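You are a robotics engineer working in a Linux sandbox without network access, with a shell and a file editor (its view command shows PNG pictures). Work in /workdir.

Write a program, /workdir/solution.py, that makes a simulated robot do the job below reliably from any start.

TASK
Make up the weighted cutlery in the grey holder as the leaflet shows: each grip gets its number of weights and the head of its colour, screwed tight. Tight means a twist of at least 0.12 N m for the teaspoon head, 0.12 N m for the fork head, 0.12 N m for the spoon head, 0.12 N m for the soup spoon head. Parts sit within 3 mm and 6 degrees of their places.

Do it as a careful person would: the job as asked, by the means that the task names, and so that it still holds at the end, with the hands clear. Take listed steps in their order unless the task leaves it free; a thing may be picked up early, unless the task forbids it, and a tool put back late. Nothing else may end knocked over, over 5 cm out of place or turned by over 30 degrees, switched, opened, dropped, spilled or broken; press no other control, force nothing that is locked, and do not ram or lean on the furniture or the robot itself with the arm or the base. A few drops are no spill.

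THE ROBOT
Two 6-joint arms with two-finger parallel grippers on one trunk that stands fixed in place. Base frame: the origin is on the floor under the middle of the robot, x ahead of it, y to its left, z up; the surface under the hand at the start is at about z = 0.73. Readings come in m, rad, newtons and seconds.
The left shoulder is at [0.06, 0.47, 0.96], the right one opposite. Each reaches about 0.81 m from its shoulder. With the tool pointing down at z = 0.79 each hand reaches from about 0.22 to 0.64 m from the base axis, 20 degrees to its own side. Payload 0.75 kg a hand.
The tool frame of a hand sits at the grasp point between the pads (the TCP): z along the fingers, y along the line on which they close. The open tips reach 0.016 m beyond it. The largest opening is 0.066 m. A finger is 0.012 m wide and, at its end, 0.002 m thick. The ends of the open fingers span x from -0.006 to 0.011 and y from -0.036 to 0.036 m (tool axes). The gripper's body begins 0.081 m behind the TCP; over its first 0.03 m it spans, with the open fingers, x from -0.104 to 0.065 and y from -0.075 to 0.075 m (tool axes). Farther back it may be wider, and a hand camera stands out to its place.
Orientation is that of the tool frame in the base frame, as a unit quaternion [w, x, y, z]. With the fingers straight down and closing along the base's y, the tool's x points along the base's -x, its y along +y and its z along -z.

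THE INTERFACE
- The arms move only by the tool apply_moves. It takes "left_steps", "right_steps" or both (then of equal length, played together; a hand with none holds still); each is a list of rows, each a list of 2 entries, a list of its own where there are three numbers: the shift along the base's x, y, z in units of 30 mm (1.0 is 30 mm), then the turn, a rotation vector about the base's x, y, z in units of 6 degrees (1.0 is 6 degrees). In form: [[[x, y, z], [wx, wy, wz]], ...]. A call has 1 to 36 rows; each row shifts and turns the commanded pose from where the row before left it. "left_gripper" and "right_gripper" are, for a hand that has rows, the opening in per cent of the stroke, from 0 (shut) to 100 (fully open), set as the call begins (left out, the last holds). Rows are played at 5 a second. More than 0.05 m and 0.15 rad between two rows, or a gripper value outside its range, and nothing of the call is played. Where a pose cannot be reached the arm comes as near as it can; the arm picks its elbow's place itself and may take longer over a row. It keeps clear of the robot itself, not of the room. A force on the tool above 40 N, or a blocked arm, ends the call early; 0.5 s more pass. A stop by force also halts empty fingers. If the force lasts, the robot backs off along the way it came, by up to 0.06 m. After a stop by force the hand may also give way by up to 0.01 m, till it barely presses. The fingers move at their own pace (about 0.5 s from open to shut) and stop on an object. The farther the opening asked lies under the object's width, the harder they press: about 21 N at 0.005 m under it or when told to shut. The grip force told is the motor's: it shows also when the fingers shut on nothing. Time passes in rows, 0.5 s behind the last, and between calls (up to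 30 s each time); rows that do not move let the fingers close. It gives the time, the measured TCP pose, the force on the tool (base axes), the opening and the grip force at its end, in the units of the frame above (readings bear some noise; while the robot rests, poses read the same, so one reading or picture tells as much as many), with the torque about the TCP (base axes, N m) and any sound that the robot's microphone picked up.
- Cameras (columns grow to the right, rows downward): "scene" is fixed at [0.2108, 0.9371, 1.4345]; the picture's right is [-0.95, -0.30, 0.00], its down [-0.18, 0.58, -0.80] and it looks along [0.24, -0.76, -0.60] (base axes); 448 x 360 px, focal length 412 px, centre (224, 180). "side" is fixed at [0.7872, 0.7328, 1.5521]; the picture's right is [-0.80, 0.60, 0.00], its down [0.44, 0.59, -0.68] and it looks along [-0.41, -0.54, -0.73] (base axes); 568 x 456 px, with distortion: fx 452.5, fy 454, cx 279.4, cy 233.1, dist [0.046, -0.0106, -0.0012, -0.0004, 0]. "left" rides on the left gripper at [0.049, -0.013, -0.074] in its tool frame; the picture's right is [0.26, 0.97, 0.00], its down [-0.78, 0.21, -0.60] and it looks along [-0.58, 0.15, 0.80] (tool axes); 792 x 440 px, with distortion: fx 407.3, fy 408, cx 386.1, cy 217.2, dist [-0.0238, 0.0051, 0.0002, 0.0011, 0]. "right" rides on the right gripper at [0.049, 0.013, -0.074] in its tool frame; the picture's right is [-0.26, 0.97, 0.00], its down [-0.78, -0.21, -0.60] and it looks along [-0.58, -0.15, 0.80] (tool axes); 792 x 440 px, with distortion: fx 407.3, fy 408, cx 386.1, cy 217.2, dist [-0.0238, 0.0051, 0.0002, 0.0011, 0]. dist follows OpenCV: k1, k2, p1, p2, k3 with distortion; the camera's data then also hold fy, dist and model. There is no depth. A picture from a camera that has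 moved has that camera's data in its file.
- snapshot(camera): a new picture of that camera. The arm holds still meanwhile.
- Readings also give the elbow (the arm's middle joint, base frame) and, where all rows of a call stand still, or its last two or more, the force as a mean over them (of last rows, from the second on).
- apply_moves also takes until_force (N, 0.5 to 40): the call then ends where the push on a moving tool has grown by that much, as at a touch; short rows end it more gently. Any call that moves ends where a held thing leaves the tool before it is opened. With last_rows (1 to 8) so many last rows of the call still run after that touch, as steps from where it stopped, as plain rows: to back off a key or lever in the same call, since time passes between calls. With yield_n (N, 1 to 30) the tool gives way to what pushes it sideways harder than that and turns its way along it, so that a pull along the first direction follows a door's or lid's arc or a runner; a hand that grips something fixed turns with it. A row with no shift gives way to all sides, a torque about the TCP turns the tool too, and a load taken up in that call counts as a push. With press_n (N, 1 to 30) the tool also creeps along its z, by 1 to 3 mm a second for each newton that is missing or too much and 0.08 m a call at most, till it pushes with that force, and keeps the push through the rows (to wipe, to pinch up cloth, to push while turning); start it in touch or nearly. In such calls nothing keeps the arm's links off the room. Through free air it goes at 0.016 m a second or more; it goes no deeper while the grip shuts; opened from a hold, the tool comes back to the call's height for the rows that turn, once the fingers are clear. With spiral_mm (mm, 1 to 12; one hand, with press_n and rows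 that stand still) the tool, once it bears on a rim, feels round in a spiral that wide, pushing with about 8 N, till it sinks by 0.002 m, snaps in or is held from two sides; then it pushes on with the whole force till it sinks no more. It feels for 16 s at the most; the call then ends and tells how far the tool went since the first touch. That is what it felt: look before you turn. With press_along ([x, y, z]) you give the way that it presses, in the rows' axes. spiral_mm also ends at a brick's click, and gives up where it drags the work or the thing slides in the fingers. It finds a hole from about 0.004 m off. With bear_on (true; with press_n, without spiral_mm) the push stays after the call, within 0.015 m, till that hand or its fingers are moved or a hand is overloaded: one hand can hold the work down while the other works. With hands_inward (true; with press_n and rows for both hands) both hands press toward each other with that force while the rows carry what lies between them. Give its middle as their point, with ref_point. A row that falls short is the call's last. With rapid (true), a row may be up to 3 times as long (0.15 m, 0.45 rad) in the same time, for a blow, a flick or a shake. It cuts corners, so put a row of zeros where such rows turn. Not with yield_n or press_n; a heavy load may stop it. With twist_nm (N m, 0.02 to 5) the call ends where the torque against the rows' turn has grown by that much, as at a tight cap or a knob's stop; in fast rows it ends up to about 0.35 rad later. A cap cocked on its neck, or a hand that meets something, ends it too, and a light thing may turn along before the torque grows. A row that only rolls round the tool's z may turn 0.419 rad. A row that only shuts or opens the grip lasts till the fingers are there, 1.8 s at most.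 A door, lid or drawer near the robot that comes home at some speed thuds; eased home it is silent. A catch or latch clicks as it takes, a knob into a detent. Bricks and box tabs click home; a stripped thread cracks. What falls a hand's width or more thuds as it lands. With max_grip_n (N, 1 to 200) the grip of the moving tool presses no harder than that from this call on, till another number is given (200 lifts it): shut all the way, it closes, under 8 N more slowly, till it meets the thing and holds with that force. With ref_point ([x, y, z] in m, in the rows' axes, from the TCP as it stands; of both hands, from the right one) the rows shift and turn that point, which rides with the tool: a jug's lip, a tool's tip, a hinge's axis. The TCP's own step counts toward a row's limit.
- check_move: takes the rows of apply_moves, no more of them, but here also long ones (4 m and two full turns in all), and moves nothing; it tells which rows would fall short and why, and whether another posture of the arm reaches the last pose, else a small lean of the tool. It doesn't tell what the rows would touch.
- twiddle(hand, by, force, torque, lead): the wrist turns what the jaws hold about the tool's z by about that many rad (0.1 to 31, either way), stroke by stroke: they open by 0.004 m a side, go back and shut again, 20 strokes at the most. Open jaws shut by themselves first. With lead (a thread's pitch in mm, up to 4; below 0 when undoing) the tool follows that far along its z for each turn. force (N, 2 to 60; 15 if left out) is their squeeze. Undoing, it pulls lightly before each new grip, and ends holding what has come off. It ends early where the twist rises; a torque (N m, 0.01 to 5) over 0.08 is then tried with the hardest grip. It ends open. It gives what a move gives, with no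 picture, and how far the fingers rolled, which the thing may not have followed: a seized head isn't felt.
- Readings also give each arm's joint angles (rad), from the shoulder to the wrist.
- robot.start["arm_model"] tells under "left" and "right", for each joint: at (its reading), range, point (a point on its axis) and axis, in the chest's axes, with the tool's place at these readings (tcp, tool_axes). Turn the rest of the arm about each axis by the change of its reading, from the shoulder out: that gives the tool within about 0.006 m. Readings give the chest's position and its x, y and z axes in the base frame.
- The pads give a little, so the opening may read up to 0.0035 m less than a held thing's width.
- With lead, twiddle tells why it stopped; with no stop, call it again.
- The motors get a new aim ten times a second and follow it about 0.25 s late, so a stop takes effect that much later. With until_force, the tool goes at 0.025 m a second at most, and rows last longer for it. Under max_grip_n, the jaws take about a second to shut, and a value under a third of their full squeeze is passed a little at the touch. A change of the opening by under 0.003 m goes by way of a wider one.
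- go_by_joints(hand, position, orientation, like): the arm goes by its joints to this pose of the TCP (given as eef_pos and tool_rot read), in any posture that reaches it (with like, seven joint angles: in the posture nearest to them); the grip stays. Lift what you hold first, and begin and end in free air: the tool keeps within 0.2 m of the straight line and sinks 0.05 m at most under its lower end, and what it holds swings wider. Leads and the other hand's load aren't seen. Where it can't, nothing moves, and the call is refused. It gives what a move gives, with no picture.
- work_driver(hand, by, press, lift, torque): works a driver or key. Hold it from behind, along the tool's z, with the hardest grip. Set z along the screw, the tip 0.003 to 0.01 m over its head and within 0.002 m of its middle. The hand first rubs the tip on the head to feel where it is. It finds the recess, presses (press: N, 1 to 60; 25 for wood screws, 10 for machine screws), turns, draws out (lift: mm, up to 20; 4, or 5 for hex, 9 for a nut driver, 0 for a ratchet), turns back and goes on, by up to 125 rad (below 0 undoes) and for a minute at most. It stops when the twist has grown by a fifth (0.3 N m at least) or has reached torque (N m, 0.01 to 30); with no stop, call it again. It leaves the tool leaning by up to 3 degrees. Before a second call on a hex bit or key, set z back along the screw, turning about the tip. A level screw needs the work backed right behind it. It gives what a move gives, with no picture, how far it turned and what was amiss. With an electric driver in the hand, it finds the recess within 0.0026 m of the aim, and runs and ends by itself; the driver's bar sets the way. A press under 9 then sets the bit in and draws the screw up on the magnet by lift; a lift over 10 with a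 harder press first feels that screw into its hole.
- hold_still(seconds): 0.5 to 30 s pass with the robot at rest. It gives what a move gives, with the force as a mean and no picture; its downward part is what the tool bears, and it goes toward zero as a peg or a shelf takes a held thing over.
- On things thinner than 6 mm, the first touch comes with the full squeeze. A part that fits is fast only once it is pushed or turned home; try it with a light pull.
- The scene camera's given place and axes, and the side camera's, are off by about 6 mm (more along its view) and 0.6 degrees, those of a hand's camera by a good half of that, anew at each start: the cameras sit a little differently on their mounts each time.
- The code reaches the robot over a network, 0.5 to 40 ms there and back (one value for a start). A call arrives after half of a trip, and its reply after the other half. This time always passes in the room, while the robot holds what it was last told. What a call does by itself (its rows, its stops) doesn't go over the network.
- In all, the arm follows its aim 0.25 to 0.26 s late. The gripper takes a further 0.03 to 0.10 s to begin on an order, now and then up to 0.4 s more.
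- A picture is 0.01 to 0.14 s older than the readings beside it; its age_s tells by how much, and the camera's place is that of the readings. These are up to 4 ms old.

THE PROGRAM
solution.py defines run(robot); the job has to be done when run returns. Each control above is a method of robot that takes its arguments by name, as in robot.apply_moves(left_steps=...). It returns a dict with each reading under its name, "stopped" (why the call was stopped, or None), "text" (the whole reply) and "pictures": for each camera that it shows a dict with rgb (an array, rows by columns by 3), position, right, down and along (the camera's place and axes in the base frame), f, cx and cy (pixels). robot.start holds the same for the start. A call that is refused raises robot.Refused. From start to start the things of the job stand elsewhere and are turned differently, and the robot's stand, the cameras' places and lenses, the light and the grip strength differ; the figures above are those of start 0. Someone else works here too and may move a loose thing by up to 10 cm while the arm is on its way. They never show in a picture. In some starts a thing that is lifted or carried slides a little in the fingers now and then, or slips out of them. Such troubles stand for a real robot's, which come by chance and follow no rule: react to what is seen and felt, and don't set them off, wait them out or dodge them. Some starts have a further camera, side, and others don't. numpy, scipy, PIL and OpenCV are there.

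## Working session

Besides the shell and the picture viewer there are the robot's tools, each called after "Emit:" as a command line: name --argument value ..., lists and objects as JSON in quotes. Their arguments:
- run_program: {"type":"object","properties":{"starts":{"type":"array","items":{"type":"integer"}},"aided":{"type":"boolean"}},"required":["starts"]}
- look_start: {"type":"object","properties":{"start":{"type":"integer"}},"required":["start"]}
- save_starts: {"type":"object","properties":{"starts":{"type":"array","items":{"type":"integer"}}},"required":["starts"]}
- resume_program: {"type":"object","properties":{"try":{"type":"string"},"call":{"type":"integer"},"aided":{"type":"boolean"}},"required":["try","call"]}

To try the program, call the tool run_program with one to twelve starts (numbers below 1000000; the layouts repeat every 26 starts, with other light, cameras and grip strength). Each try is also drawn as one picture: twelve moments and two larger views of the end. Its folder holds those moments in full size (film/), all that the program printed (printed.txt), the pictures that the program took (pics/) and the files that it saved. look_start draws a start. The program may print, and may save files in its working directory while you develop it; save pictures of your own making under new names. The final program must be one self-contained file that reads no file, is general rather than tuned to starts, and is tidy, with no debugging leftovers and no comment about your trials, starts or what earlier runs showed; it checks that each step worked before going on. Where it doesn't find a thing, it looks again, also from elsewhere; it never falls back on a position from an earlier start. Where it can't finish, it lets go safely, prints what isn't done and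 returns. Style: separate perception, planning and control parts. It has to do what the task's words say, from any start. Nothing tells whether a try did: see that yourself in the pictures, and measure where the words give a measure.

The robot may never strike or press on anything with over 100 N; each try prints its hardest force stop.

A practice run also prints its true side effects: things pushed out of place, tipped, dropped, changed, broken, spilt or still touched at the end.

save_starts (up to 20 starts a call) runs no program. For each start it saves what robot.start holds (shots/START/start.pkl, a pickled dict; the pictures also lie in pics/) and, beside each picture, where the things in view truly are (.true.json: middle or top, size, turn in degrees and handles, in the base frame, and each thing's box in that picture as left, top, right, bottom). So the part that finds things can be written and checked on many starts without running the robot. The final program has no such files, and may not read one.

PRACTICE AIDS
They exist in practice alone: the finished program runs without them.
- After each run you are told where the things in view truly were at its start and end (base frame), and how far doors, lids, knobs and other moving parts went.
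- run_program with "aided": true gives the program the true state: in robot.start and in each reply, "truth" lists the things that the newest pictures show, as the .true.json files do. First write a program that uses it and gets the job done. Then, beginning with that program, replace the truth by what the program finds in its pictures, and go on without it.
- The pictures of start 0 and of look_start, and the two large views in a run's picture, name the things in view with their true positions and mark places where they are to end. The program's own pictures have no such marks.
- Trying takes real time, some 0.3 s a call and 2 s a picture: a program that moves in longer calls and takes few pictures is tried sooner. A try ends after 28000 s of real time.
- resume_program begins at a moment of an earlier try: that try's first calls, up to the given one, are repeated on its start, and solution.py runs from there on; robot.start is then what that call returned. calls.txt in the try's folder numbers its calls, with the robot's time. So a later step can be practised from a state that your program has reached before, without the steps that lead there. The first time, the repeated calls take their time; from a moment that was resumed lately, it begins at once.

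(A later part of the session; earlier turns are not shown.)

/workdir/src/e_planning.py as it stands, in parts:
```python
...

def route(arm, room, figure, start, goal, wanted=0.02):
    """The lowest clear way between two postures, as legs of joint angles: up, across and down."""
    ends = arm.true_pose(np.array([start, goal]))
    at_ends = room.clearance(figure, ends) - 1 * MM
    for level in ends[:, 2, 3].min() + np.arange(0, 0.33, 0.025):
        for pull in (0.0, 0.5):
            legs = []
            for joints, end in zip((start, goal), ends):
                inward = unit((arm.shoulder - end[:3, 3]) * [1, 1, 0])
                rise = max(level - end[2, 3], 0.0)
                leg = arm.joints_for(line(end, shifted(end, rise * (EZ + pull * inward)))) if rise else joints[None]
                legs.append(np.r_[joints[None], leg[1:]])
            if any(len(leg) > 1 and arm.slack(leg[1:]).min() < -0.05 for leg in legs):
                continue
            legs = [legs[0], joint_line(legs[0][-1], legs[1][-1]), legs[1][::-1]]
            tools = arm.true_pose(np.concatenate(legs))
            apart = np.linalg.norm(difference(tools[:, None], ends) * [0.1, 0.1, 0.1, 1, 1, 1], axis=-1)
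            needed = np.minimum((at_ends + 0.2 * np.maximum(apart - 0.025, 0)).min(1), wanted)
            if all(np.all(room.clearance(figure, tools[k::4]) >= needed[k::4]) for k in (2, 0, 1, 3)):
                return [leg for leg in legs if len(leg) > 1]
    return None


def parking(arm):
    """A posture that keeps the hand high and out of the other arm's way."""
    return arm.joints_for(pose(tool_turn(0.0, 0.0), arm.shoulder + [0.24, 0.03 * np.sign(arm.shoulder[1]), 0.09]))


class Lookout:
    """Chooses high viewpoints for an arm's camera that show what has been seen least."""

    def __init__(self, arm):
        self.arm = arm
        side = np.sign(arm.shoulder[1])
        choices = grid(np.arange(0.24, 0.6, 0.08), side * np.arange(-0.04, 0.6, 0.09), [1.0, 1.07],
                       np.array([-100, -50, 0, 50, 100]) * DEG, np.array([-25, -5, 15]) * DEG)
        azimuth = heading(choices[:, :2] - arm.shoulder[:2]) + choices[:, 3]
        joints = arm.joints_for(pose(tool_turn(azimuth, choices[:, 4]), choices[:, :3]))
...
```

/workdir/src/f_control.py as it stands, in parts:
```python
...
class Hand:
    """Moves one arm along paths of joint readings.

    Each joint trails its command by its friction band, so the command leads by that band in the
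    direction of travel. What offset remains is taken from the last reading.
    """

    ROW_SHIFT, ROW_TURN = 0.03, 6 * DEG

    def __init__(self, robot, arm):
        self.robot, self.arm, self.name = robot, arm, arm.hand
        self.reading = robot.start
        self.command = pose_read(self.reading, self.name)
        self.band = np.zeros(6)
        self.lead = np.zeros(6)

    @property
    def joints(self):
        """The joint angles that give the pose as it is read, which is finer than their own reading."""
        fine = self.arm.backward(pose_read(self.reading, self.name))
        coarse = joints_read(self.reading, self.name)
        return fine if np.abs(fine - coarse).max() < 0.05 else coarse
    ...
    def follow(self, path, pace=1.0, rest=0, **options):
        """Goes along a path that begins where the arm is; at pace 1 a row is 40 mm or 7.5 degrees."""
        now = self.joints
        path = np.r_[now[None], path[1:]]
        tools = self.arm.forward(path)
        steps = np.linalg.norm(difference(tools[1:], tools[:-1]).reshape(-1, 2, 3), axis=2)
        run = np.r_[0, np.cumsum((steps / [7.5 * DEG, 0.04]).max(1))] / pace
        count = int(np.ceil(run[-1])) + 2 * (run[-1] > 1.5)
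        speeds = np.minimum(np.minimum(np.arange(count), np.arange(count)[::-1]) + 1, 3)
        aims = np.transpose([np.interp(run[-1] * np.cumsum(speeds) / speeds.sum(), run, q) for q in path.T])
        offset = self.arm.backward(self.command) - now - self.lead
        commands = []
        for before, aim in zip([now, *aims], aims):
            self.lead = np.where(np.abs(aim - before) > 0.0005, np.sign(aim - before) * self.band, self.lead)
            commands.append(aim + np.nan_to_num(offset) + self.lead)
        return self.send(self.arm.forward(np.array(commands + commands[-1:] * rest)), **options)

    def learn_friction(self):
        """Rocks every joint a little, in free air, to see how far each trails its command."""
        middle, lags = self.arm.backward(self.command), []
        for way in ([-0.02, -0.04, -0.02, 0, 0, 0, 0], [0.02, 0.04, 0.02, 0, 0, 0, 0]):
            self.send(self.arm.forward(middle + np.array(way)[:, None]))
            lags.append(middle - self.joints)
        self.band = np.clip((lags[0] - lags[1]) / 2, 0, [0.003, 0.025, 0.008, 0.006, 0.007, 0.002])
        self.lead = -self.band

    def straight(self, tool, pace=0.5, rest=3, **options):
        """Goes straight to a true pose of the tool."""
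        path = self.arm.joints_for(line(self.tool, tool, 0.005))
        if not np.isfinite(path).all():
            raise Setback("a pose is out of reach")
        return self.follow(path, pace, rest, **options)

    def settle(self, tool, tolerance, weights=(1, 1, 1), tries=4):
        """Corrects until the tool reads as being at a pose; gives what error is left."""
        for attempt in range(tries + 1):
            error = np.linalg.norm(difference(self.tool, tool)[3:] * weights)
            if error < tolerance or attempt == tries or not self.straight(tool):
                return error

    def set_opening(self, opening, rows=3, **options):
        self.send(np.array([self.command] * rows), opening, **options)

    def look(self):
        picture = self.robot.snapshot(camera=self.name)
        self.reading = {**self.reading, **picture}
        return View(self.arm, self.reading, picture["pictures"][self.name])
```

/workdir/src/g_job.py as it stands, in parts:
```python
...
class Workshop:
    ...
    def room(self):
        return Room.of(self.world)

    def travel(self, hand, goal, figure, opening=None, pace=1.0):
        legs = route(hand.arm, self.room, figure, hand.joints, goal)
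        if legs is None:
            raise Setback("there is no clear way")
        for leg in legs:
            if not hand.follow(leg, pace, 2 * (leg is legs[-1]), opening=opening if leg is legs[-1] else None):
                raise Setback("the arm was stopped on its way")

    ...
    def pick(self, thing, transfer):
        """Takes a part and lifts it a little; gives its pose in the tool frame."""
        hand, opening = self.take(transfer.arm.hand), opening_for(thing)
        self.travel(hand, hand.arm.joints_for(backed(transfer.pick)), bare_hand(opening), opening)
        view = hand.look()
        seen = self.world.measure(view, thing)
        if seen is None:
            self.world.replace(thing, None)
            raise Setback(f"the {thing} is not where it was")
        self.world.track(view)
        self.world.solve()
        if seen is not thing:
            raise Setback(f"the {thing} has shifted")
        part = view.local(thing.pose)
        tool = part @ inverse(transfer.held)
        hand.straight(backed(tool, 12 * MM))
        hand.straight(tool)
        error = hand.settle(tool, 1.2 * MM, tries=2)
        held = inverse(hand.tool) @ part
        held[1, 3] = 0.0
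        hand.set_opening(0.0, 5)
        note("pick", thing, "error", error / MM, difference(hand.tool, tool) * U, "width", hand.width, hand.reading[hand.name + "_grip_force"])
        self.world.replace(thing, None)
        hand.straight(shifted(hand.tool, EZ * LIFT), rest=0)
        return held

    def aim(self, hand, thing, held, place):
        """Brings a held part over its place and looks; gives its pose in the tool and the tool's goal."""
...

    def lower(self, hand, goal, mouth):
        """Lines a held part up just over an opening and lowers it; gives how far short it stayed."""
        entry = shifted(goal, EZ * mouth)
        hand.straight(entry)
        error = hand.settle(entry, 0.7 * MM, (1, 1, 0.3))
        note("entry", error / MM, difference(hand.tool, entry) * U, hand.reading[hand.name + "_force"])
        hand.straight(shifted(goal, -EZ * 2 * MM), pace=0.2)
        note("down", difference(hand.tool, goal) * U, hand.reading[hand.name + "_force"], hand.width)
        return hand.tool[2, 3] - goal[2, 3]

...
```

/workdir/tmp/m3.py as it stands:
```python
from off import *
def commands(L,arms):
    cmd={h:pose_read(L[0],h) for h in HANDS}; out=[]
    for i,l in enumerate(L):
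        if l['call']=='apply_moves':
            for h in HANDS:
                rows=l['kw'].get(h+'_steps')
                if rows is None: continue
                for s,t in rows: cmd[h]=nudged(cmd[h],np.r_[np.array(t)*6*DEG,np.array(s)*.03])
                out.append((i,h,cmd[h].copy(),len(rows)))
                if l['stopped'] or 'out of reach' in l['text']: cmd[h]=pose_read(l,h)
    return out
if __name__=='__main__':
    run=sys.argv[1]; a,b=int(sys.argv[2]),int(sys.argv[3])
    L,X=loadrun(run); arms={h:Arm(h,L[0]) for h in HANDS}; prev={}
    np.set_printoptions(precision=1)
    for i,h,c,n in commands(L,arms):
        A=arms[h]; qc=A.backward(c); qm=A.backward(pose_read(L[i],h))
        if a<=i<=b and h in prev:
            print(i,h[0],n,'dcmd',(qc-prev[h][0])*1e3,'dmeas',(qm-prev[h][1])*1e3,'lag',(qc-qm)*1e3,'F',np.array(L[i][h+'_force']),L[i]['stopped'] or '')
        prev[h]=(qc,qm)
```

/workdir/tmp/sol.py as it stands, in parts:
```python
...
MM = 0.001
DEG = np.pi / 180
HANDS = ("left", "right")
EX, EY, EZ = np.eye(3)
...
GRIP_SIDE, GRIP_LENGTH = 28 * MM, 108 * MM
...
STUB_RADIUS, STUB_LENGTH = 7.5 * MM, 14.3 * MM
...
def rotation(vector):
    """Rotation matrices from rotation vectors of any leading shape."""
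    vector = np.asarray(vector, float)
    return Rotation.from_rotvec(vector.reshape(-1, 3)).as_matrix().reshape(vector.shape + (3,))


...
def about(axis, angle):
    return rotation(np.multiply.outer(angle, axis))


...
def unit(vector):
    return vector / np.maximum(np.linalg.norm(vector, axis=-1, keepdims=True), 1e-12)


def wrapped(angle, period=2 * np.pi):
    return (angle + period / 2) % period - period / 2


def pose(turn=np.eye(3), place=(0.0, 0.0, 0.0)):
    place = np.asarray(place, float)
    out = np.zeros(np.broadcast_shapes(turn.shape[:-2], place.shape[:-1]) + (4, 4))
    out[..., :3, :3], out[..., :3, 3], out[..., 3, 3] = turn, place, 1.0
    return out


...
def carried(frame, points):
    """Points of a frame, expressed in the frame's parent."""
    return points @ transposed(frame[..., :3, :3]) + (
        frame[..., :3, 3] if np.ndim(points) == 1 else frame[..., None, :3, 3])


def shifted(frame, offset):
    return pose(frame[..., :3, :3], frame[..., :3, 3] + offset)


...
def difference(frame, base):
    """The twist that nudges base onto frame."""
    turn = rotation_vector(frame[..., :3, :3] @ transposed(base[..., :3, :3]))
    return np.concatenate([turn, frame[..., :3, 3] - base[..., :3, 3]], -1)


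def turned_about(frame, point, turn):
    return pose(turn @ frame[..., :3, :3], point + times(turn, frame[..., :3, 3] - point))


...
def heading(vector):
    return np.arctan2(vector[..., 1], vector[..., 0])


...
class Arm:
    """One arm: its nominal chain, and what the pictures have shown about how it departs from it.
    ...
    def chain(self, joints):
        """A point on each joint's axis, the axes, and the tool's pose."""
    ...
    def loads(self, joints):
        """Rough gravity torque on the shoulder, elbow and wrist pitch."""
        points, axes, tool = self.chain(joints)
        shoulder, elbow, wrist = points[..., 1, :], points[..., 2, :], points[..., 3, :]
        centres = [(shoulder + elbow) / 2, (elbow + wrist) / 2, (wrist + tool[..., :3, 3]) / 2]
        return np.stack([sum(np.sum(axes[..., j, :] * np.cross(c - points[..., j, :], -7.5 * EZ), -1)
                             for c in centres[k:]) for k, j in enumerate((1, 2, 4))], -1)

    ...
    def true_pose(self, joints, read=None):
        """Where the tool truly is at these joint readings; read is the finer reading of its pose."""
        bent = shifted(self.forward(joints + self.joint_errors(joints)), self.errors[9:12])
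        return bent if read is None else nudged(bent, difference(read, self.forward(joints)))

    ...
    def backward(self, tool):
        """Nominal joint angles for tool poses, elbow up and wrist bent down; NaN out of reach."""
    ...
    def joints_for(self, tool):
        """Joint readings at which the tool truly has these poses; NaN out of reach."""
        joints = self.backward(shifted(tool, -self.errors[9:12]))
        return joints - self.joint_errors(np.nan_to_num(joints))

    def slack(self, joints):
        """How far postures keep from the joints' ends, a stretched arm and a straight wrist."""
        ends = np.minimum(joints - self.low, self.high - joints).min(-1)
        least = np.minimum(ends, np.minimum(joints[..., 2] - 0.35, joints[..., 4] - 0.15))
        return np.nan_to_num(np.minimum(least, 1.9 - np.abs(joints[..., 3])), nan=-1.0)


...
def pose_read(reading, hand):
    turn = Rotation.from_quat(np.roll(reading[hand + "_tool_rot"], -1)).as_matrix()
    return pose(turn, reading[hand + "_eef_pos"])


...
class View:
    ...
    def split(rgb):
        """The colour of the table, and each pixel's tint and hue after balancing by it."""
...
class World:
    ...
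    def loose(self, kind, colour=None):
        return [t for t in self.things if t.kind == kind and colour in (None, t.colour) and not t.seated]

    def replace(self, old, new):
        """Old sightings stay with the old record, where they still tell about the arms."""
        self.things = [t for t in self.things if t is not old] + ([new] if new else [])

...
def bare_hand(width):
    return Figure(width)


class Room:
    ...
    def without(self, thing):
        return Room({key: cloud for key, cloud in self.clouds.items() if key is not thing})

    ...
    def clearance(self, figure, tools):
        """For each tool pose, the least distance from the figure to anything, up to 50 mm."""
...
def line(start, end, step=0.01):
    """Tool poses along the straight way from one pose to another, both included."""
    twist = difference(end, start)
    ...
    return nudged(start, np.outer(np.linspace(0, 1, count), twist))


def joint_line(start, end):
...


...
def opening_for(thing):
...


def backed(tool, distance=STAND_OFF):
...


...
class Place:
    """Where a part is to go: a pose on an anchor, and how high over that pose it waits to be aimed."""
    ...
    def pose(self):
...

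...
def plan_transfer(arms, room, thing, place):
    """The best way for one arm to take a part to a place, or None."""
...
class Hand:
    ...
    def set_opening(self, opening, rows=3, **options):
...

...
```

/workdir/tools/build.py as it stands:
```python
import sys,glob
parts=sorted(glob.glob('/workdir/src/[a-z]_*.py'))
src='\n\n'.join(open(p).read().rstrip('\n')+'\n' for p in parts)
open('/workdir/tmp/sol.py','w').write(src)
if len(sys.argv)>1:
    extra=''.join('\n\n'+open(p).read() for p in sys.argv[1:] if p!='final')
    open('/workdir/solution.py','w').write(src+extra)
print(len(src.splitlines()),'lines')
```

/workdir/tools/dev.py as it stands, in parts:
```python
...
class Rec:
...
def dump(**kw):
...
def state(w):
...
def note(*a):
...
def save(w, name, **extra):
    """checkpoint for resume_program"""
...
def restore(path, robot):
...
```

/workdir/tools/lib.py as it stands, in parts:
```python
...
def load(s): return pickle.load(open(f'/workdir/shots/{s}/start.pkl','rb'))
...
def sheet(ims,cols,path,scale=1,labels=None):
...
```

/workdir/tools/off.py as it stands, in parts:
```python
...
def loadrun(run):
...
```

```bash
cd /workdir && cat > tmp/m5.py <<'EOF'
from m3 import *
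run=sys.argv[1]; 
L,X=loadrun(run); arms={h:Arm(h,L[0]) for h in HANDS}; rows=[]
np.set_printoptions(precision=2)
for i,h,c,n in commands(L,arms):
    if h!='left': continue
    A=arms[h]; m=pose_read(L[i],h); q=A.backward(m); P,Ax,T=A.chain(q)
    F=np.array(L[i]['left_mean force'] if 'left_mean force' in L[i]['text'] else L[i][h+'_force']); M=np.array(L[i][h+'_torque'])
    tau=-(np.cross(Ax,T[:3,3]-P)@F+Ax@M)
    rows.append((i,c,q,tau,n))
A=arms['left']; C=np.array([r[1] for r in rows]); Q=np.array([r[2] for r in rows]); TAU=np.array([r[3] for r in rows]); I=np.array([r[0] for r in rows])
from scipy.optimize import least_squares
def lag(x): 
    c=pose(C[:,:3,:3]@rotation(x[:3]),C[:,:3,3]+x[3:6]); return A.backward(c)-Q
def res(x): return np.nan_to_num(lag(x)-TAU*x[6:12]-x[12:18]).ravel()*1e3
r=least_squares(res,np.zeros(18),loss='soft_l1'); x=r.x
print('offset',x[:6]*1e3,'compliance mrad/Nm',x[6:12]*1e3,'const',x[12:]*1e3); R=res(x).reshape(-1,6); print('res',R.std(0),np.median(np.abs(R),0))
np.set_printoptions(precision=1)
for k in range(len(I)):
    if int(sys.argv[2])<=I[k]<=int(sys.argv[3]): print(I[k],'lag',lag(x)[k]*1e3,'res',R[k],'tau',np.round(TAU[k]*10,0))
EOF
./py tmp/m5.py 008_start0 140 156; ./py tmp/m5.py 008_start22 40 47
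```

```text
offset [ 10.82 -16.92 -10.54   2.38   0.03   7.43] compliance mrad/Nm [  2.4    6.46   4.1   19.48  -0.5  -20.2 ] const [ -0.67 -15.21 -10.02  -0.71   0.4    9.61]
res [ 2.78 12.27  7.18  4.    5.62  5.32] [2.21 9.03 4.52 2.74 2.87 3.9 ]
141 lag [-4.8 -1.1 -5.4  4.9 -2.4  4.5] res [-4.1 10.8  3.4  4.4 -2.8 -4.2] tau [-0.  5.  3.  1. -1.  0.]
142 lag [-2.8 -3.4 -8.5  5.6 -6.6  1.7] res [-2.3 12.6  6.3  6.4 -7.4 -8. ] tau [  1.  -1. -12.  -0.  -7.  -0.]
143 lag [  0.4 -20.7  -1.2  -5.6  -1.5  10.5] res [ 1.  -3.5  4.1 -3.5 -1.6 -0.2] tau [ 0. -3. 12. -1.  6. -1.]
144 lag [  1.9 -20.6  -1.3 -10.6  -1.1  18.9] res [ 2.3 -7.   5.  -9.5 -1.3  8.5] tau [ 1.  3.  9. -0.  4. -0.]
145 lag [  1.3 -21.1  -9.9  -3.4  -1.4  18.7] res [ 2.2  2.3  4.4 -1.6 -1.9  9. ] tau [ -1. -13. -10.  -1.  -1.  -0.]
146 lag [  4.4 -12.   -3.2  -4.2   0.7  14.9] res [ 4.6  5.   4.2 -4.7  0.7  4.9] tau [ 2. -3.  6.  1.  7. -0.]
147 lag [  3.8  -7.4 -13.3  -2.5   3.2  12.6] res [ 4.5 12.4  5.2 -1.   2.1  3.2] tau [ -0.  -7. -21.  -0. -14.   0.]
149 lag [ 1.  -8.5 -1.3 -2.7 -0.7 10.5] res [ 1.5  2.   6.4 -1.5 -1.   0.3] tau [ 1.  7.  6. -0.  0. -0.]
150 lag [  0.6 -32.3  -6.6  -2.5  -1.6   9.1] res [ 1.3 -9.5  6.3 -0.5 -2.  -0.3] tau [ -0. -12.  -7.  -1.  -0.   0.]
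151 lag [ -0.7 -33.1  -2.1   7.5  -2.6   3.5] res [  0.2 -18.2   0.3   6.9  -2.3  -5.9] tau [-1.  1. 19.  1. 14.  0.]
152 lag [ -2.6 -31.3 -21.1   5.3  10.4   0.1] res [-2.  -6.1 -8.1  5.9 10.1 -9.4] tau [  0. -15.  -7.   0.   2.   0.]
153 lag [-3.2 -9.6 -9.4 -1.3 -3.3  4.6] res [-2.7 10.8  7.3 -0.9 -4.1 -5.4] tau [  1.  -8. -16.   0.  -9.  -0.]
154 lag [-0.8 -8.1  0.4 -3.2 -7.  13. ] res [-0.1  0.8  9.1 -2.9 -7.5  3. ] tau [-0. 10.  3.  0. -3. -0.]
155 lag [-1.7 -7.8 -0.9 -0.5 -4.8 11.2] res [-0.5 -5.3  4.1  1.6 -5.2  1.9] tau [-2. 20. 12. -1.  0.  0.]
156 lag [  1.5 -42.6  -3.7  -5.9  -3.   13.4] res [  2.1 -18.7   8.3  -6.3  -3.2   4. ] tau [ -0. -13.  -5.   1.   3.   0.]
offset [  5.29 -17.55 -11.28   2.14  -0.29   6.39] compliance mrad/Nm [  5.45   7.43   5.61  28.77  -1.7  -47.36] const [ -0.75 -10.33  -9.     0.31  -1.61  10.85]
res [ 3.23 10.81  6.05  3.48  5.15  5.47] [2.14 8.02 3.51 2.07 3.44 3.27]
40 lag [-6.6 -9.8 -1.3 -1.  -2.6 12.1] res [-5.2 -0.1  0.6 -0.1  0.1 -0.3] tau [-1.  1. 13. -0.  6. -0.]
42 lag [-7.  -0.8 -9.6  2.6 -9.2  7.8] res [-5.9 11.8  7.3  3.7 -8.9 -2.9] tau [ -1.  -3. -14.  -0.  -8.   0.]
43 lag [-5.1  2.8 -1.2 -4.2 -4.9 14.6] res [-4.2  8.9  3.5 -2.3 -3.1  1.1] tau [-0.  6.  8. -1.  1. -1.]
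44 lag [ 0.2  1.2 -9.5 -1.3 -2.4 14.6] res [ 0.3 11.1  2.3  0.2 -1.1  1. ] tau [ 1.  1. -5. -1. -2. -1.]
45 lag [ -2.4 -10.3 -10.3   2.3  -4.4   4.2] res [-1.4  4.  -1.1  0.6 -2.7 -4.7] tau [-1. -5. -0.  0.  1.  0.]
46 lag [ -5.9 -10.2 -10.8   5.5  -2.3  -4. ] res [ -5.7  -0.7  -2.8   5.2  -0.4 -16.4] tau [ 1.  1.  2. -0.  2. -0.]
47 lag [ -3.3  -9.5 -20.5   0.7   4.9  11.8] res [-2.   6.7 -5.9  1.4  6.3  2.1] tau [ -1.  -8. -10.  -0.  -1.   0.]
```

```bash
cd /workdir && python3 - <<'EOF'
import re
p='src/f_control.py'; s=open(p).read()
s=s.replace('''    Each joint trails its command by its friction band, so the command leads by that band in the
    direction of travel. What offset remains is taken from the last reading.
''','''    Each joint trails its command by its friction band, so the command leads by that band in the
    direction of travel. What offset remains is taken from the last reading. The shoulder's band is
    the widest and grows with its load.
''')
s=s.replace('''        self.lead = np.zeros(6)

    @property
    def joints''','''        self.lead = np.zeros(6)

    def friction_scale(self, joints):
        return np.array([1, 1 + abs(self.arm.loads(joints)[0]), 1, 1, 1, 1])

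    @property
    def joints''')
s=s.replace('''            self.lead = np.where(np.abs(aim - before) > 0.0005, np.sign(aim - before) * self.band, self.lead)
''','''            band = self.band * self.friction_scale(aim)
            self.lead = band * np.sign(np.where(np.abs(aim - before) > 0.0005, aim - before, self.lead))
''')
s=s.replace('''        self.band = np.clip((lags[0] - lags[1]) / 2, 0, [0.003, 0.025, 0.008, 0.006, 0.007, 0.002])
        self.lead = -self.band
''','''        self.lead = -np.clip((lags[0] - lags[1]) / 2, 0, [0.003, 0.025, 0.008, 0.006, 0.007, 0.002])
        self.band = -self.lead / self.friction_scale(middle)
''')
a=s.index('    def settle'); b=s.index('    def set_opening')
s=s[:a]+'''    def settle(self, tool, tolerance, tip=np.zeros(3), weights=(1, 1, 1), tries=5):
        """Corrects until a point of the tool is where a pose wants it; gives what error is left.

        The shoulder sticks and jumps, so the other joints take over as much as a slight tilt allows.
        """
        for attempt in range(tries + 1):
            now, joints = self.tool, self.joints
            point = carried(now, tip)
            error = np.r_[difference(tool, now)[:3], carried(tool, tip) - point]
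            left = np.linalg.norm(error[3:] * weights)
            if left < tolerance or attempt == tries:
                return left
            points, axes, _ = self.arm.chain(joints)
            scale = np.r_[np.full(3, 0.03), weights][:, None]
            slopes = np.r_[axes.T, np.cross(axes, point - points).T] * scale
            change = np.linalg.lstsq(slopes, error * scale[:, 0], rcond=None)[0]
            if abs(change[1]) < (0.012 if change[1] * self.lead[1] < 0 else 0.002):
                change = np.linalg.lstsq(slopes * [1, 0, 1, 1, 1, 1], error * scale[:, 0], rcond=None)[0]
            change = np.where(np.abs(change) < 0.001, 0.0, 0.8 * change)
            if not change.any() or not self.follow(np.array([joints, joints + change]), rest=3):
                return left

'''+s[b:]
open(p,'w').write(s)
p='src/g_job.py'; s=open(p).read()
s=s.replace('error = hand.settle(tool, 1.2 * MM, tries=2)','error = hand.settle(tool, 1.2 * MM, tries=3)')
s=s.replace('def lower(self, hand, goal, mouth):','def lower(self, hand, goal, held, mouth):').replace('hand.settle(entry, 0.7 * MM, (1, 1, 0.3))','hand.settle(entry, 0.7 * MM, held[:3, 3], (1, 1, 0.3))')
open(p,'w').write(s)
EOF
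cat > tmp/e3.py <<'EOF'
def run(robot):
    robot = Rec(robot); t0 = time.time()
    w, ex = restore('/workdir/runs/008_start0/ck_weights.pkl', robot); W = w.world; G = ex['G']
    for h in w.hands.values(): h.band = h.band / h.friction_scale(h.arm.backward(h.command)) * [1, 1.3, 1, 1, 1, 1]
    def tr_of(r, name):
        return [(t['centre'], t['yaw']) for t in r.get('truth', []) if t['name'] == name]
    try:
        t = W.loose('head', 'yellow')[0]; g = G['yellow']
        place = Place(g, pose(place=EZ * (GRIP_LENGTH - STUB_LENGTH)), STUB_LENGTH + 18 * MM)
        tr = plan_transfer(list(w.arms.values()), w.room, t, place)
        note('plan', t, tr.arm.hand, 'lean', np.arccos(-tr.pick[2, 2]) / DEG)
        held = w.pick(t, tr); hand = w.hands[tr.arm.hand]; n = hand.name
        held, goal = w.aim(hand, t, held, place)
        save(w, 'aimed', G=G, held=held, goal=goal, t=t, hand=n)
        entry = shifted(goal, EZ * (STUB_LENGTH + 3 * MM)); hand.straight(entry)
        note('entry', hand.settle(entry, 0.7 * MM, held[:3, 3], (1, 1, 0.3)) / MM)
        for z in (12, 9, 6, 3, 0):
            ok = hand.follow(hand.arm.joints_for(np.array([hand.tool, shifted(hand.tool, -EZ * 3 * MM)])), 0.2, 3)
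            note('down', z, difference(hand.tool, goal) * U, hand.reading[n + '_force'], hand.reading[n + '_torque'], hand.reading['text'].split('heard')[1:])
        v = hand.look(); note('truth', tr_of(hand.reading, 'teaspoon head'), 'grip', g.pose[:3, 3] * 1000)
        save(w, 'lowered', G=G, held=held, goal=goal, t=t, hand=n)
        # what turns are possible
        axis = (hand.tool @ held)[:3, 3]; room = w.room.without(g)
        angles = np.arange(-180, 181, 10) * DEG
        tools = np.array([turned_about(hand.tool, axis, about(EZ, a)) for a in angles])
        note('slack', hand.arm.slack(hand.arm.joints_for(tools))); note('clear', room.clearance(bare_hand(0.04), tools) * 1000)
    except Exception:
        traceback.print_exc()
    print('total', time.time() - t0, os.getloadavg())
    dump(**state(W))
EOF
python3 tools/build.py tools/dev.py tmp/e3.py; tail -3 runs/008_start0/calls.txt | cut -c1-200; ls -la runs/008_start0/*.pkl
```

```text
1549 lines
175 315.8 s apply_moves
176 317.7 s apply_moves
177 317.8 s snapshot
-rw-r--r-- 1 agent agent  304808 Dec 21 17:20 runs/008_start0/ck_grips.pkl
-rw-r--r-- 1 agent agent  238013 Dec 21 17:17 runs/008_start0/ck_survey.pkl
-rw-r--r-- 1 agent agent  328485 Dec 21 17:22 runs/008_start0/ck_weights.pkl
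-rw-r--r-- 1 agent agent    3404 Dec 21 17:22 runs/008_start0/extra.pkl
-rw-r--r-- 1 agent agent 2293729 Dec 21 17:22 runs/008_start0/log.pkl
```

Emit:
resume_program --try "008_start0" --call 177 --aided true

```text
start 0: the program ran to its end; ended at 317 s after 0 calls; force stops 0; side effects: none; picture: runs/009_start0/film.png
truly, at the start (base frame, m): cutlery grip middle [0.384, 0.183, 0.784], turned -23.0 degrees; grip weight middle [0.443, -0.228, 0.74], turned -121.0 degrees; cutlery grip middle [0.412, 0.318, 0.784], turned -119.0 degrees; grip weight middle [0.543, 0.236, 0.74], turned 174.0 degrees; grip weight middle [0.664, -0.188, 0.74], turned 42.0 degrees; cutlery grip middle [0.367, 0.127, 0.784], turned 34.0 degrees; grip weight middle [0.318, 0.426, 0.74], turned -53.0 degrees; grip weight middle [0.388, -0.041, 0.74], turned -118.0 degrees; grip weight middle [0.472, 0.529, 0.74], turned 69.0 degrees; cutlery grip middle [0.657, 0.439, 0.784], turned -129.0 degrees; grip weight middle [0.576, -0.228, 0.74], turned 152.0 degrees; grip weight middle [0.579, 0.275, 0.74], turned 40.0 degrees; grip weight middle [0.278, -0.163, 0.74], turned 180.0 degrees; grip weight middle [0.583, 0.157, 0.74], turned 173.0 degrees; teaspoon head middle [0.356, 0.03, 0.781], turned -52.0 degrees; fork head middle [0.561, 0.035, 0.799], turned -84.0 degrees
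truly, at the end (base frame, m): cutlery grip middle [0.47, 0.224, 0.792], turned 90.0 degrees; grip weight middle [0.443, -0.228, 0.74], turned -121.0 degrees; cutlery grip middle [0.47, 0.158, 0.792], turned -180.0 degrees; grip weight middle [0.543, 0.236, 0.74], turned 174.0 degrees; grip weight middle [0.664, -0.188, 0.74], turned 42.0 degrees; cutlery grip middle [0.289, -0.108, 0.744], turned 51.0 degrees; grip weight middle [0.471, 0.158, 0.754], turned -79.0 degrees; grip weight middle [0.388, -0.041, 0.74], turned -118.0 degrees; grip weight middle [0.469, 0.225, 0.754], turned 58.0 degrees; cutlery grip middle [0.47, 0.026, 0.792], turned 180.0 degrees; grip weight middle [0.576, -0.228, 0.74], turned 152.0 degrees; grip weight middle [0.471, 0.157, 0.774], turned 63.0 degrees; grip weight middle [0.278, -0.163, 0.74], turned 180.0 degrees; grip weight middle [0.583, 0.157, 0.74], turned 173.0 degrees; teaspoon head middle [0.356, 0.03, 0.781], turned -52.0 degrees; fork head middle [0.561, 0.035, 0.799], turned -84.0 degrees
Traceback (most recent call last):
  File "solution.py", line 1612, in run
    held = w.pick(t, tr); hand = w.hands[tr.arm.hand]; n = hand.name
  File "solution.py", line 1494, in pick
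    self.travel(hand, hand.arm.joints_for(backed(transfer.pick)), bare_hand(opening), opening)
    ~~~~~~~~~~~^^^^^^^^^^^^^^^^^^^^^^^^^^^^^^^^^^^^^^^^^^^^^^^^^^^^^^^^^^^^^^^^^^^^^^^^^^^^^^^
  File "solution.py", line 1452, in travel
    raise Setback("there is no clear way")
<run_path>.Setback: there is no clear way
total 0.6706736087799072 (0.0390625, 0.04541015625, 0.13671875)
```

```bash
cd /workdir && cat >> tools/off.py <<'EOF'
def devload():
    exec(open('/workdir/tools/dev.py').read(), S.__dict__); S.note=lambda *a: print(*a)
def ck(run,name):
    if not hasattr(S,'restore'): devload()
    return S.restore(f'/workdir/runs/{run}/ck_{name}.pkl',None)
EOF
cat > tmp/t9.py <<'EOF'
from off import *
w,ex=ck('008_start0','weights'); W=w.world; G=ex['G']
t = W.loose('head', 'yellow')[0]; g = G['yellow']
place = Place(g, pose(place=EZ * (GRIP_LENGTH - STUB_LENGTH)), STUB_LENGTH + 18 * MM)
room=w.room
tr = plan_transfer(list(w.arms.values()), room, t, place); print(tr.arm.hand,np.arccos(-tr.pick[2,2])/DEG,tr.score, heading(tr.pick[:3,2])/DEG)
arm=tr.arm; start=w.hands[arm.hand].joints; goal=arm.joints_for(backed(tr.pick)); figure=bare_hand(opening_for(t))
print(start,goal,arm.slack(goal))
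ends = arm.true_pose(np.array([start, goal])); at_ends = room.clearance(figure, ends) - 1 * MM; print(at_ends*1000)
for level in ends[:, 2, 3].min() + np.arange(0, 0.33, 0.025):
    for pull in (0.0, 0.5):
        legs = []
        for joints, end in zip((start, goal), ends):
            inward = unit((arm.shoulder - end[:3, 3]) * [1, 1, 0])
            rise = max(level - end[2, 3], 0.0)
            leg = arm.joints_for(line(end, shifted(end, rise * (EZ + pull * inward)))) if rise else joints[None]
            legs.append(np.r_[joints[None], leg[1:]])
        if any(len(leg) > 1 and arm.slack(leg[1:]).min() < -0.05 for leg in legs): print(level,pull,'slack'); continue
        legs = [legs[0], joint_line(legs[0][-1], legs[1][-1]), legs[1][::-1]]
        tools = arm.true_pose(np.concatenate(legs))
        apart = np.linalg.norm(difference(tools[:, None], ends) * [0.1, 0.1, 0.1, 1, 1, 1], axis=-1)
        needed = np.minimum((at_ends + 0.2 * np.maximum(apart - 0.025, 0)).min(1), .02)
        c=room.clearance(figure,tools); k=(c-needed).argmin(); print(round(level,3),pull,[len(l) for l in legs],k,round(c[k]*1000,1),round(needed[k]*1000,1))
EOF
./py tmp/t9.py
```

```text
left 44.567826343717925 2.2039931176202834 -84.31599629526119
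[ 0.69  0.5   1.43 -0.12  1.03  0.29] [ 0.8   0.58  1.94  1.56  0.47 -2.15] 0.3187282656233803
[26.41 17.43]
0.792 0.0 [1, 63, 1] 10 7.0 20.0
0.792 0.5 [1, 63, 1] 10 7.0 20.0
0.817 0.0 [1, 59, 4] 10 8.6 20.0
0.817 0.5 [1, 61, 4] 10 9.3 20.0
0.842 0.0 [1, 56, 7] 10 12.7 20.0
0.842 0.5 [1, 58, 7] 11 13.4 20.0
0.867 0.0 [1, 52, 9] 57 13.9 19.9
0.867 0.5 [1, 55, 10] 11 16.5 20.0
0.892 0.0 [1, 48, 11] 55 13.9 20.0
0.892 0.5 [1, 52, 13] 63 17.1 17.4
0.917 0.0 [4, 45, 14] 58 13.9 20.0
0.917 0.5 [4, 49, 15] 65 17.1 17.4
0.942 0.0 [6, 42, 17] 60 13.9 19.9
0.942 0.5 [7, 46, 18] 68 17.0 17.4
0.967 0.0 [9, 40, 19] 63 13.9 20.0
0.967 0.5 [10, 43, 21] 71 17.0 17.4
0.992 0.0 [11, 37, 21] 64 13.9 20.0
0.992 0.5 [13, 41, 24] 75 17.0 17.4
1.017 0.0 [14, 35, 24] 68 13.9 20.0
1.017 0.5 [15, 39, 27] 78 17.0 17.4
1.042 0.0 [16, 33, 27] 71 13.9 20.0
1.042 0.5 [18, 37, 29] 81 17.1 17.4
1.067 0.0 [19, 32, 29] 75 13.9 20.0
1.067 0.5 [21, 35, 32] 85 17.0 17.4
1.092 0.0 [21, 30, 32] 78 13.9 20.0
1.092 0.5 [24, 33, 35] 89 17.0 17.4
1.117 0.0 [24, 29, 34] 82 13.9 20.0
1.117 0.5 [27, 32, 38] 94 17.0 17.4
```

```bash
cd /workdir && python3 - <<'EOF'
p='src/e_planning.py'; s=open(p).read()
a=s.index('def route('); b=s.index('def parking(')
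s=s[:a]+'''def route(arm, room, figure, start, goal, wanted=0.02):
    """A low way between two postures that keeps well clear, as legs of joint angles: up, across and down.

    Near its ends a way may be as tight as they are. Failing that, the least tight way is given.
    """
    ends = arm.true_pose(np.array([start, goal]))
    at_ends = room.clearance(figure, ends) - 1 * MM
    best, least_lack = None, np.inf
    for level in ends[:, 2, 3].min() + np.arange(0, 0.33, 0.025):
        for pull in (0.0, 0.5):
            legs = []
            for joints, end in zip((start, goal), ends):
                inward = unit((arm.shoulder - end[:3, 3]) * [1, 1, 0])
                rise = max(level - end[2, 3], 0.0)
                leg = arm.joints_for(line(end, shifted(end, rise * (EZ + pull * inward)))) if rise else joints[None]
                legs.append(np.r_[joints[None], leg[1:]])
            if any(len(leg) > 1 and arm.slack(leg[1:]).min() < -0.05 for leg in legs):
                continue
            legs = [legs[0], joint_line(legs[0][-1], legs[1][-1]), legs[1][::-1]]
            tools = arm.true_pose(np.concatenate(legs))
            apart = np.linalg.norm(difference(tools[:, None], ends) * [0.1, 0.1, 0.1, 1, 1, 1], axis=-1)
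            needed = np.minimum((at_ends + 0.2 * np.maximum(apart - 0.025, 0)).min(1), wanted)
            lack = 0.0
            for k in (2, 0, 1, 3):
                spare = room.clearance(figure, tools[k::4])
                tight = np.any(spare < np.minimum(needed[k::4], 5 * MM))
                lack = np.inf if tight else max(lack, np.max(needed[k::4] - spare, initial=0))
                if lack >= least_lack:
                    break
            if lack < least_lack:
                best, least_lack = [leg for leg in legs if len(leg) > 1], lack
            if least_lack < 2 * MM:
                return best
    return best


'''+s[b:]
open(p,'w').write(s)
EOF
python3 tools/build.py tools/dev.py tmp/e3.py
```

```text
1562 lines
```

Emit:
resume_program --try "008_start0" --call 177 --aided true

```text
start 0: the program ran to its end; ended at 351 s after 23 calls; force stops 0; side effects: cut teaspoon is still touched; picture: runs/010_start0/film.png
truly, at the start (base frame, m): cutlery grip middle [0.384, 0.183, 0.784], turned -23.0 degrees; grip weight middle [0.443, -0.228, 0.74], turned -121.0 degrees; cutlery grip middle [0.412, 0.318, 0.784], turned -119.0 degrees; grip weight middle [0.543, 0.236, 0.74], turned 174.0 degrees; grip weight middle [0.664, -0.188, 0.74], turned 42.0 degrees; cutlery grip middle [0.367, 0.127, 0.784], turned 34.0 degrees; grip weight middle [0.318, 0.426, 0.74], turned -53.0 degrees; grip weight middle [0.388, -0.041, 0.74], turned -118.0 degrees; grip weight middle [0.472, 0.529, 0.74], turned 69.0 degrees; cutlery grip middle [0.657, 0.439, 0.784], turned -129.0 degrees; grip weight middle [0.576, -0.228, 0.74], turned 152.0 degrees; grip weight middle [0.579, 0.275, 0.74], turned 40.0 degrees; grip weight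 middle [0.278, -0.163, 0.74], turned 180.0 degrees; grip weight middle [0.583, 0.157, 0.74], turned 173.0 degrees; teaspoon head middle [0.356, 0.03, 0.781], turned -52.0 degrees; fork head middle [0.561, 0.035, 0.799], turned -84.0 degrees
truly, at the end (base frame, m): cutlery grip middle [0.47, 0.223, 0.792], turned 90.0 degrees; grip weight middle [0.443, -0.228, 0.74], turned -121.0 degrees; cutlery grip middle [0.47, 0.158, 0.792], turned -180.0 degrees; grip weight middle [0.543, 0.236, 0.74], turned 174.0 degrees; grip weight middle [0.664, -0.188, 0.74], turned 42.0 degrees; cutlery grip middle [0.289, -0.108, 0.744], turned 51.0 degrees; grip weight middle [0.388, -0.041, 0.74], turned -118.0 degrees; cutlery grip middle [0.47, 0.026, 0.792], turned 180.0 degrees; grip weight middle [0.576, -0.228, 0.74], turned 152.0 degrees; grip weight middle [0.278, -0.163, 0.74], turned 180.0 degrees; grip weight middle [0.583, 0.157, 0.74], turned 173.0 degrees; teaspoon head middle [0.47, 0.221, 0.889], turned -63.0 degrees; fork head middle [0.561, 0.035, 0.799], turned -84.0 degrees; spoon head middle [0.659, -0.317, 0.79], turned -120.0 degrees; soup spoon head middle [0.44, 0.103, 0.767], turned -113.0 degrees; leaflet middle [0.766, 0.169, 0.863], turned -99.0 degrees
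total 50.1779088973999 (0.03564453125, 0.0556640625, 0.123046875)
```

```bash
cd /workdir && cat runs/010_start0/notes.txt | cut -c1-300; ls runs/010_start0/pics; tail -3 runs/010_start0/calls.txt
```

```text
[0] plan yellow head left lean 44.57
[7] pick yellow head error 1.178 [-0.79  0.39 -0.44 -0.57 -0.59  0.23] width 0.0264 20.8
[11] held [ 0.46 -1.07 -0.22  0.37 -0.44 -1.55]
[11] anchor True [-0.07 -0.01 -0.06  0.08  0.04 -0.12]
[11] CHECKPOINT aimed
[17] entry 1.25
[18] down 12 [ 0.18 -0.76  0.46 -2.21  0.74 12.94] [-0.4, -0.4, 1.2] [0.03, -0.05, -0.03] []
[19] down 9 [ 0.28 -0.33  0.46 -2.47  0.81  9.41] [-0.9, -0.5, 1.6] [0.01, 0.11, -0.12] []
[20] down 6 [ 0.03 -0.52  0.66 -1.27  0.73  8.11] [0.7, 0.3, 5.4] [0.06, 0.22, -0.15] []
[21] down 3 [-0.18 -0.4   1.15 -0.5   0.62  8.02] [-4.4, 2.3, 8.5] [-0.01, 0.13, -0.04] []
[22] down 0 [-0.54 -0.4   1.16  0.19  0.58  7.97] [-4.1, 3.3, 12.3] [0.04, 0.2, -0.11] []
[23] truth [([0.47, 0.221, 0.889], -63.0)] grip [470.33 217.11 737.08]
[23] CHECKPOINT lowered
[23] slack [ 0.33  0.24  0.13 -0.04 -1.   -1.   -1.   -1.   -1.   -1.    0.02  0.18  0.27  0.35  0.43  0.51  0.58  0.65  0.71  0.71  0.56  0.4   0.25  0.09 -0.38 -0.2   0.13  0.29  0.45  0.61  0.75  0.69  0.63
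  0.56  0.48  0.41  0.33]
[23] clear [19.32 19.36 19.32 19.1  18.83 19.33 19.93 18.88 19.23 21.68 26.35 29.59 27.28 25.7  26.59 26.99 29.74 33.49 36.21 35.89 32.96 29.02 27.08 25.71 26.25 28.36 30.11 26.63 21.73 19.13 19.42 18.75 19.73
 19.   18.8  18.92 19.32]
208_left.json
208_left.png
211_left.json
211_left.png
220_left.json
220_left.png
232_left.json
232_left.png
198 349.4 s apply_moves
199 350.7 s apply_moves
200 350.7 s snapshot
```

```bash
cd /workdir && ./py - <<'EOF'
from lib import *
sheet([np.array(Image.open(f'/workdir/runs/010_start0/pics/{n}_left.png').convert('RGB')) for n in (208,211,220,232)],2,'/workdir/tmp/v.png',1)
EOF
```

```text
(no output)
```

View /workdir/tmp/v.png

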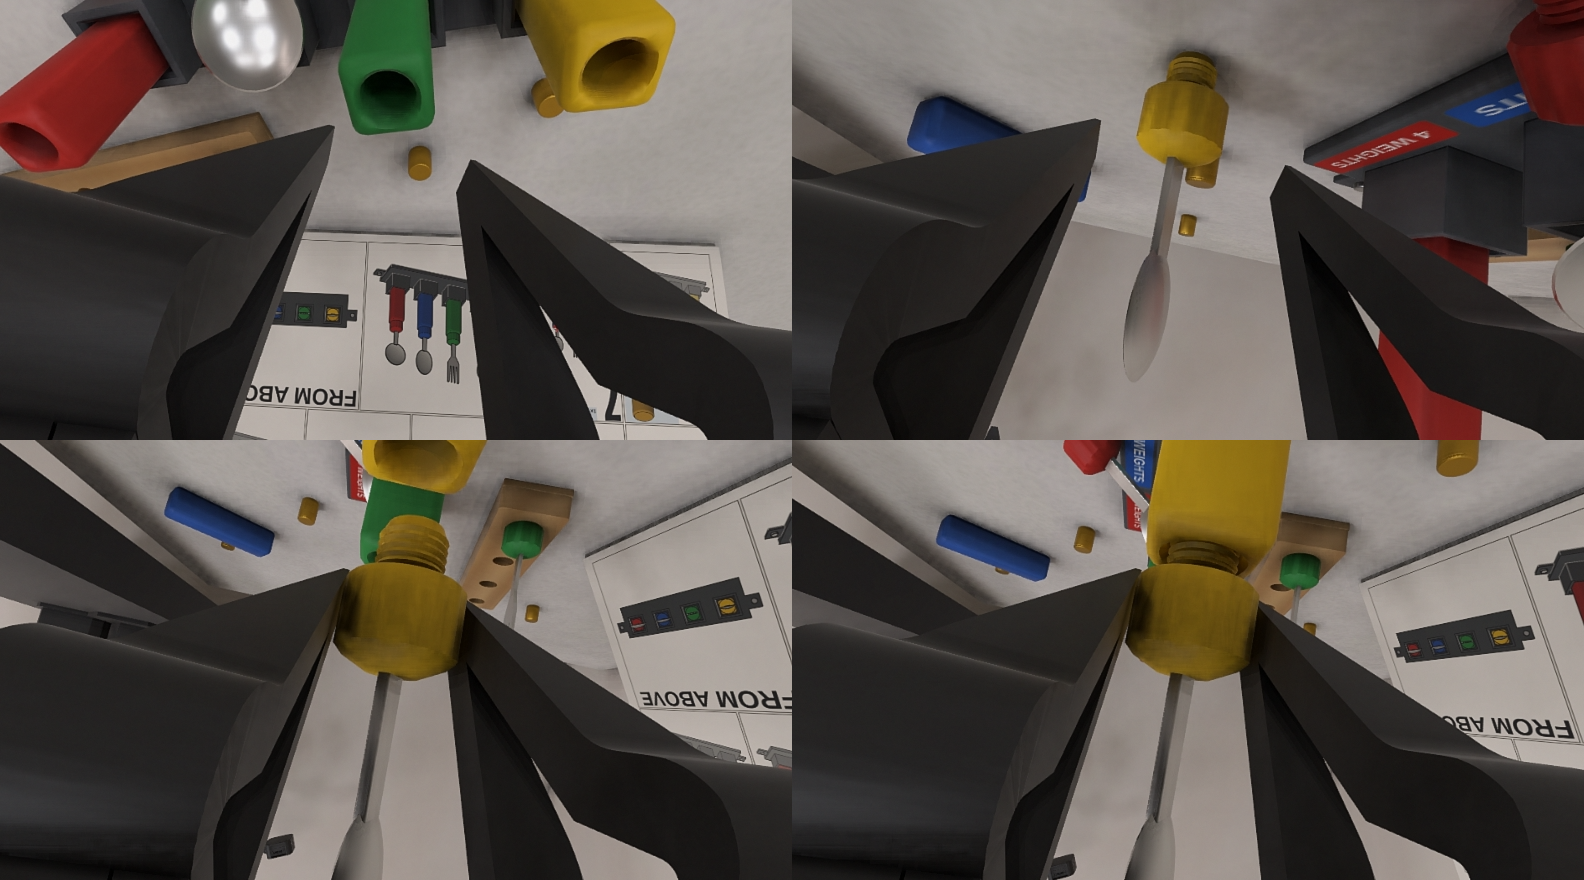

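```bash
cd /workdir && cat > tmp/e4.py <<'EOF'
def run(robot):
    robot = Rec(robot); t0 = time.time()
    w, ex = restore('/workdir/runs/010_start0/ck_lowered.pkl', robot); W = w.world; G = ex['G']; held = ex['held']; n = ex['hand']; hand = w.hands[n]
    def tr_of(r, name):
        return [(t['centre'], t['yaw']) for t in r.get('truth', []) if t['name'] == name]
    try:
        base = hand.tool; axis = (base @ held)[:3, 3]
        def swing(a, b, dz, pace, **kw):
            tools = np.array([shifted(turned_about(base, axis, about(EZ, x * DEG)), EZ * dz) for x in np.linspace(a, b, 13)])
            hand.follow(hand.arm.joints_for(tools), pace, 2, **kw); r = hand.reading
            note('  swing', b, difference(hand.tool, tools[-1]) * U, r[n + '_force'], r[n + '_torque'], hand.width, r['stopped'] or '', r['text'].split('heard')[1:])
        a = 0; dz = -3 * MM; last = None; still = 0
        for k in range(16):
            for b in range(a - 30, -61, -30):
                swing(b + 30, b, dz, 0.6)
            hand.set_opening(0.038, 3)
            v = hand.look(); tr = tr_of(hand.reading, 'teaspoon head'); note('TRUTH', k, tr)
            if last is not None and abs(wrapped(tr[0][1] - last, 360)) < 15: still += 1
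            last = tr[0][1]
            if still >= 3: break
            dz = tr[0][0][2] - 0.889
            swing(-60, 30, dz, 1.0); a = 30
            hand.set_opening(0.0, 4); dz -= 2 * MM
            if k == 2: save(w, 'mid', **ex, base=base)
    except Exception:
        traceback.print_exc()
    print('total', time.time() - t0, os.getloadavg())
    dump(**state(W))
EOF
python3 tools/build.py tools/dev.py tmp/e4.py
```

```text
1562 lines
```

Emit:
resume_program --try "010_start0" --call 200 --aided true

```text
start 0: the program ran to its end; ended at 586 s after 109 calls; force stops 1, the hardest at 41 N; side effects: none; picture: runs/011_start0/film.png
truly, at the start (base frame, m): cutlery grip middle [0.384, 0.183, 0.784], turned -23.0 degrees; grip weight middle [0.443, -0.228, 0.74], turned -121.0 degrees; cutlery grip middle [0.412, 0.318, 0.784], turned -119.0 degrees; grip weight middle [0.543, 0.236, 0.74], turned 174.0 degrees; grip weight middle [0.664, -0.188, 0.74], turned 42.0 degrees; cutlery grip middle [0.367, 0.127, 0.784], turned 34.0 degrees; grip weight middle [0.318, 0.426, 0.74], turned -53.0 degrees; grip weight middle [0.388, -0.041, 0.74], turned -118.0 degrees; grip weight middle [0.472, 0.529, 0.74], turned 69.0 degrees; cutlery grip middle [0.657, 0.439, 0.784], turned -129.0 degrees; grip weight middle [0.576, -0.228, 0.74], turned 152.0 degrees; grip weight middle [0.579, 0.275, 0.74], turned 40.0 degrees; grip weight middle [0.278, -0.163, 0.74], turned 180.0 degrees; grip weight middle [0.583, 0.157, 0.74], turned 173.0 degrees; teaspoon head middle [0.356, 0.03, 0.781], turned -52.0 degrees; fork head middle [0.561, 0.035, 0.799], turned -84.0 degrees
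truly, at the end (base frame, m): cutlery grip middle [0.47, 0.224, 0.792], turned 90.0 degrees; grip weight middle [0.443, -0.228, 0.74], turned -121.0 degrees; cutlery grip middle [0.47, 0.158, 0.792], turned -180.0 degrees; grip weight middle [0.543, 0.236, 0.74], turned 174.0 degrees; grip weight middle [0.664, -0.188, 0.74], turned 42.0 degrees; cutlery grip middle [0.289, -0.108, 0.744], turned 51.0 degrees; grip weight middle [0.388, -0.041, 0.74], turned -118.0 degrees; cutlery grip middle [0.47, 0.026, 0.792], turned 180.0 degrees; grip weight middle [0.576, -0.228, 0.74], turned 152.0 degrees; grip weight middle [0.583, 0.157, 0.74], turned 173.0 degrees; teaspoon head middle [0.47, 0.224, 0.883], turned -64.0 degrees; fork head middle [0.561, 0.035, 0.799], turned -84.0 degrees; spoon head middle [0.659, -0.317, 0.79], turned -120.0 degrees; soup spoon head middle [0.44, 0.103, 0.767], turned -113.0 degrees; leaflet middle [0.766, 0.169, 0.863], turned -99.0 degrees; head block middle [0.571, -0.058, 0.741], turned -84.0 degrees
total 381.6110734939575 (0.0, 0.0029296875, 0.06005859375)
```

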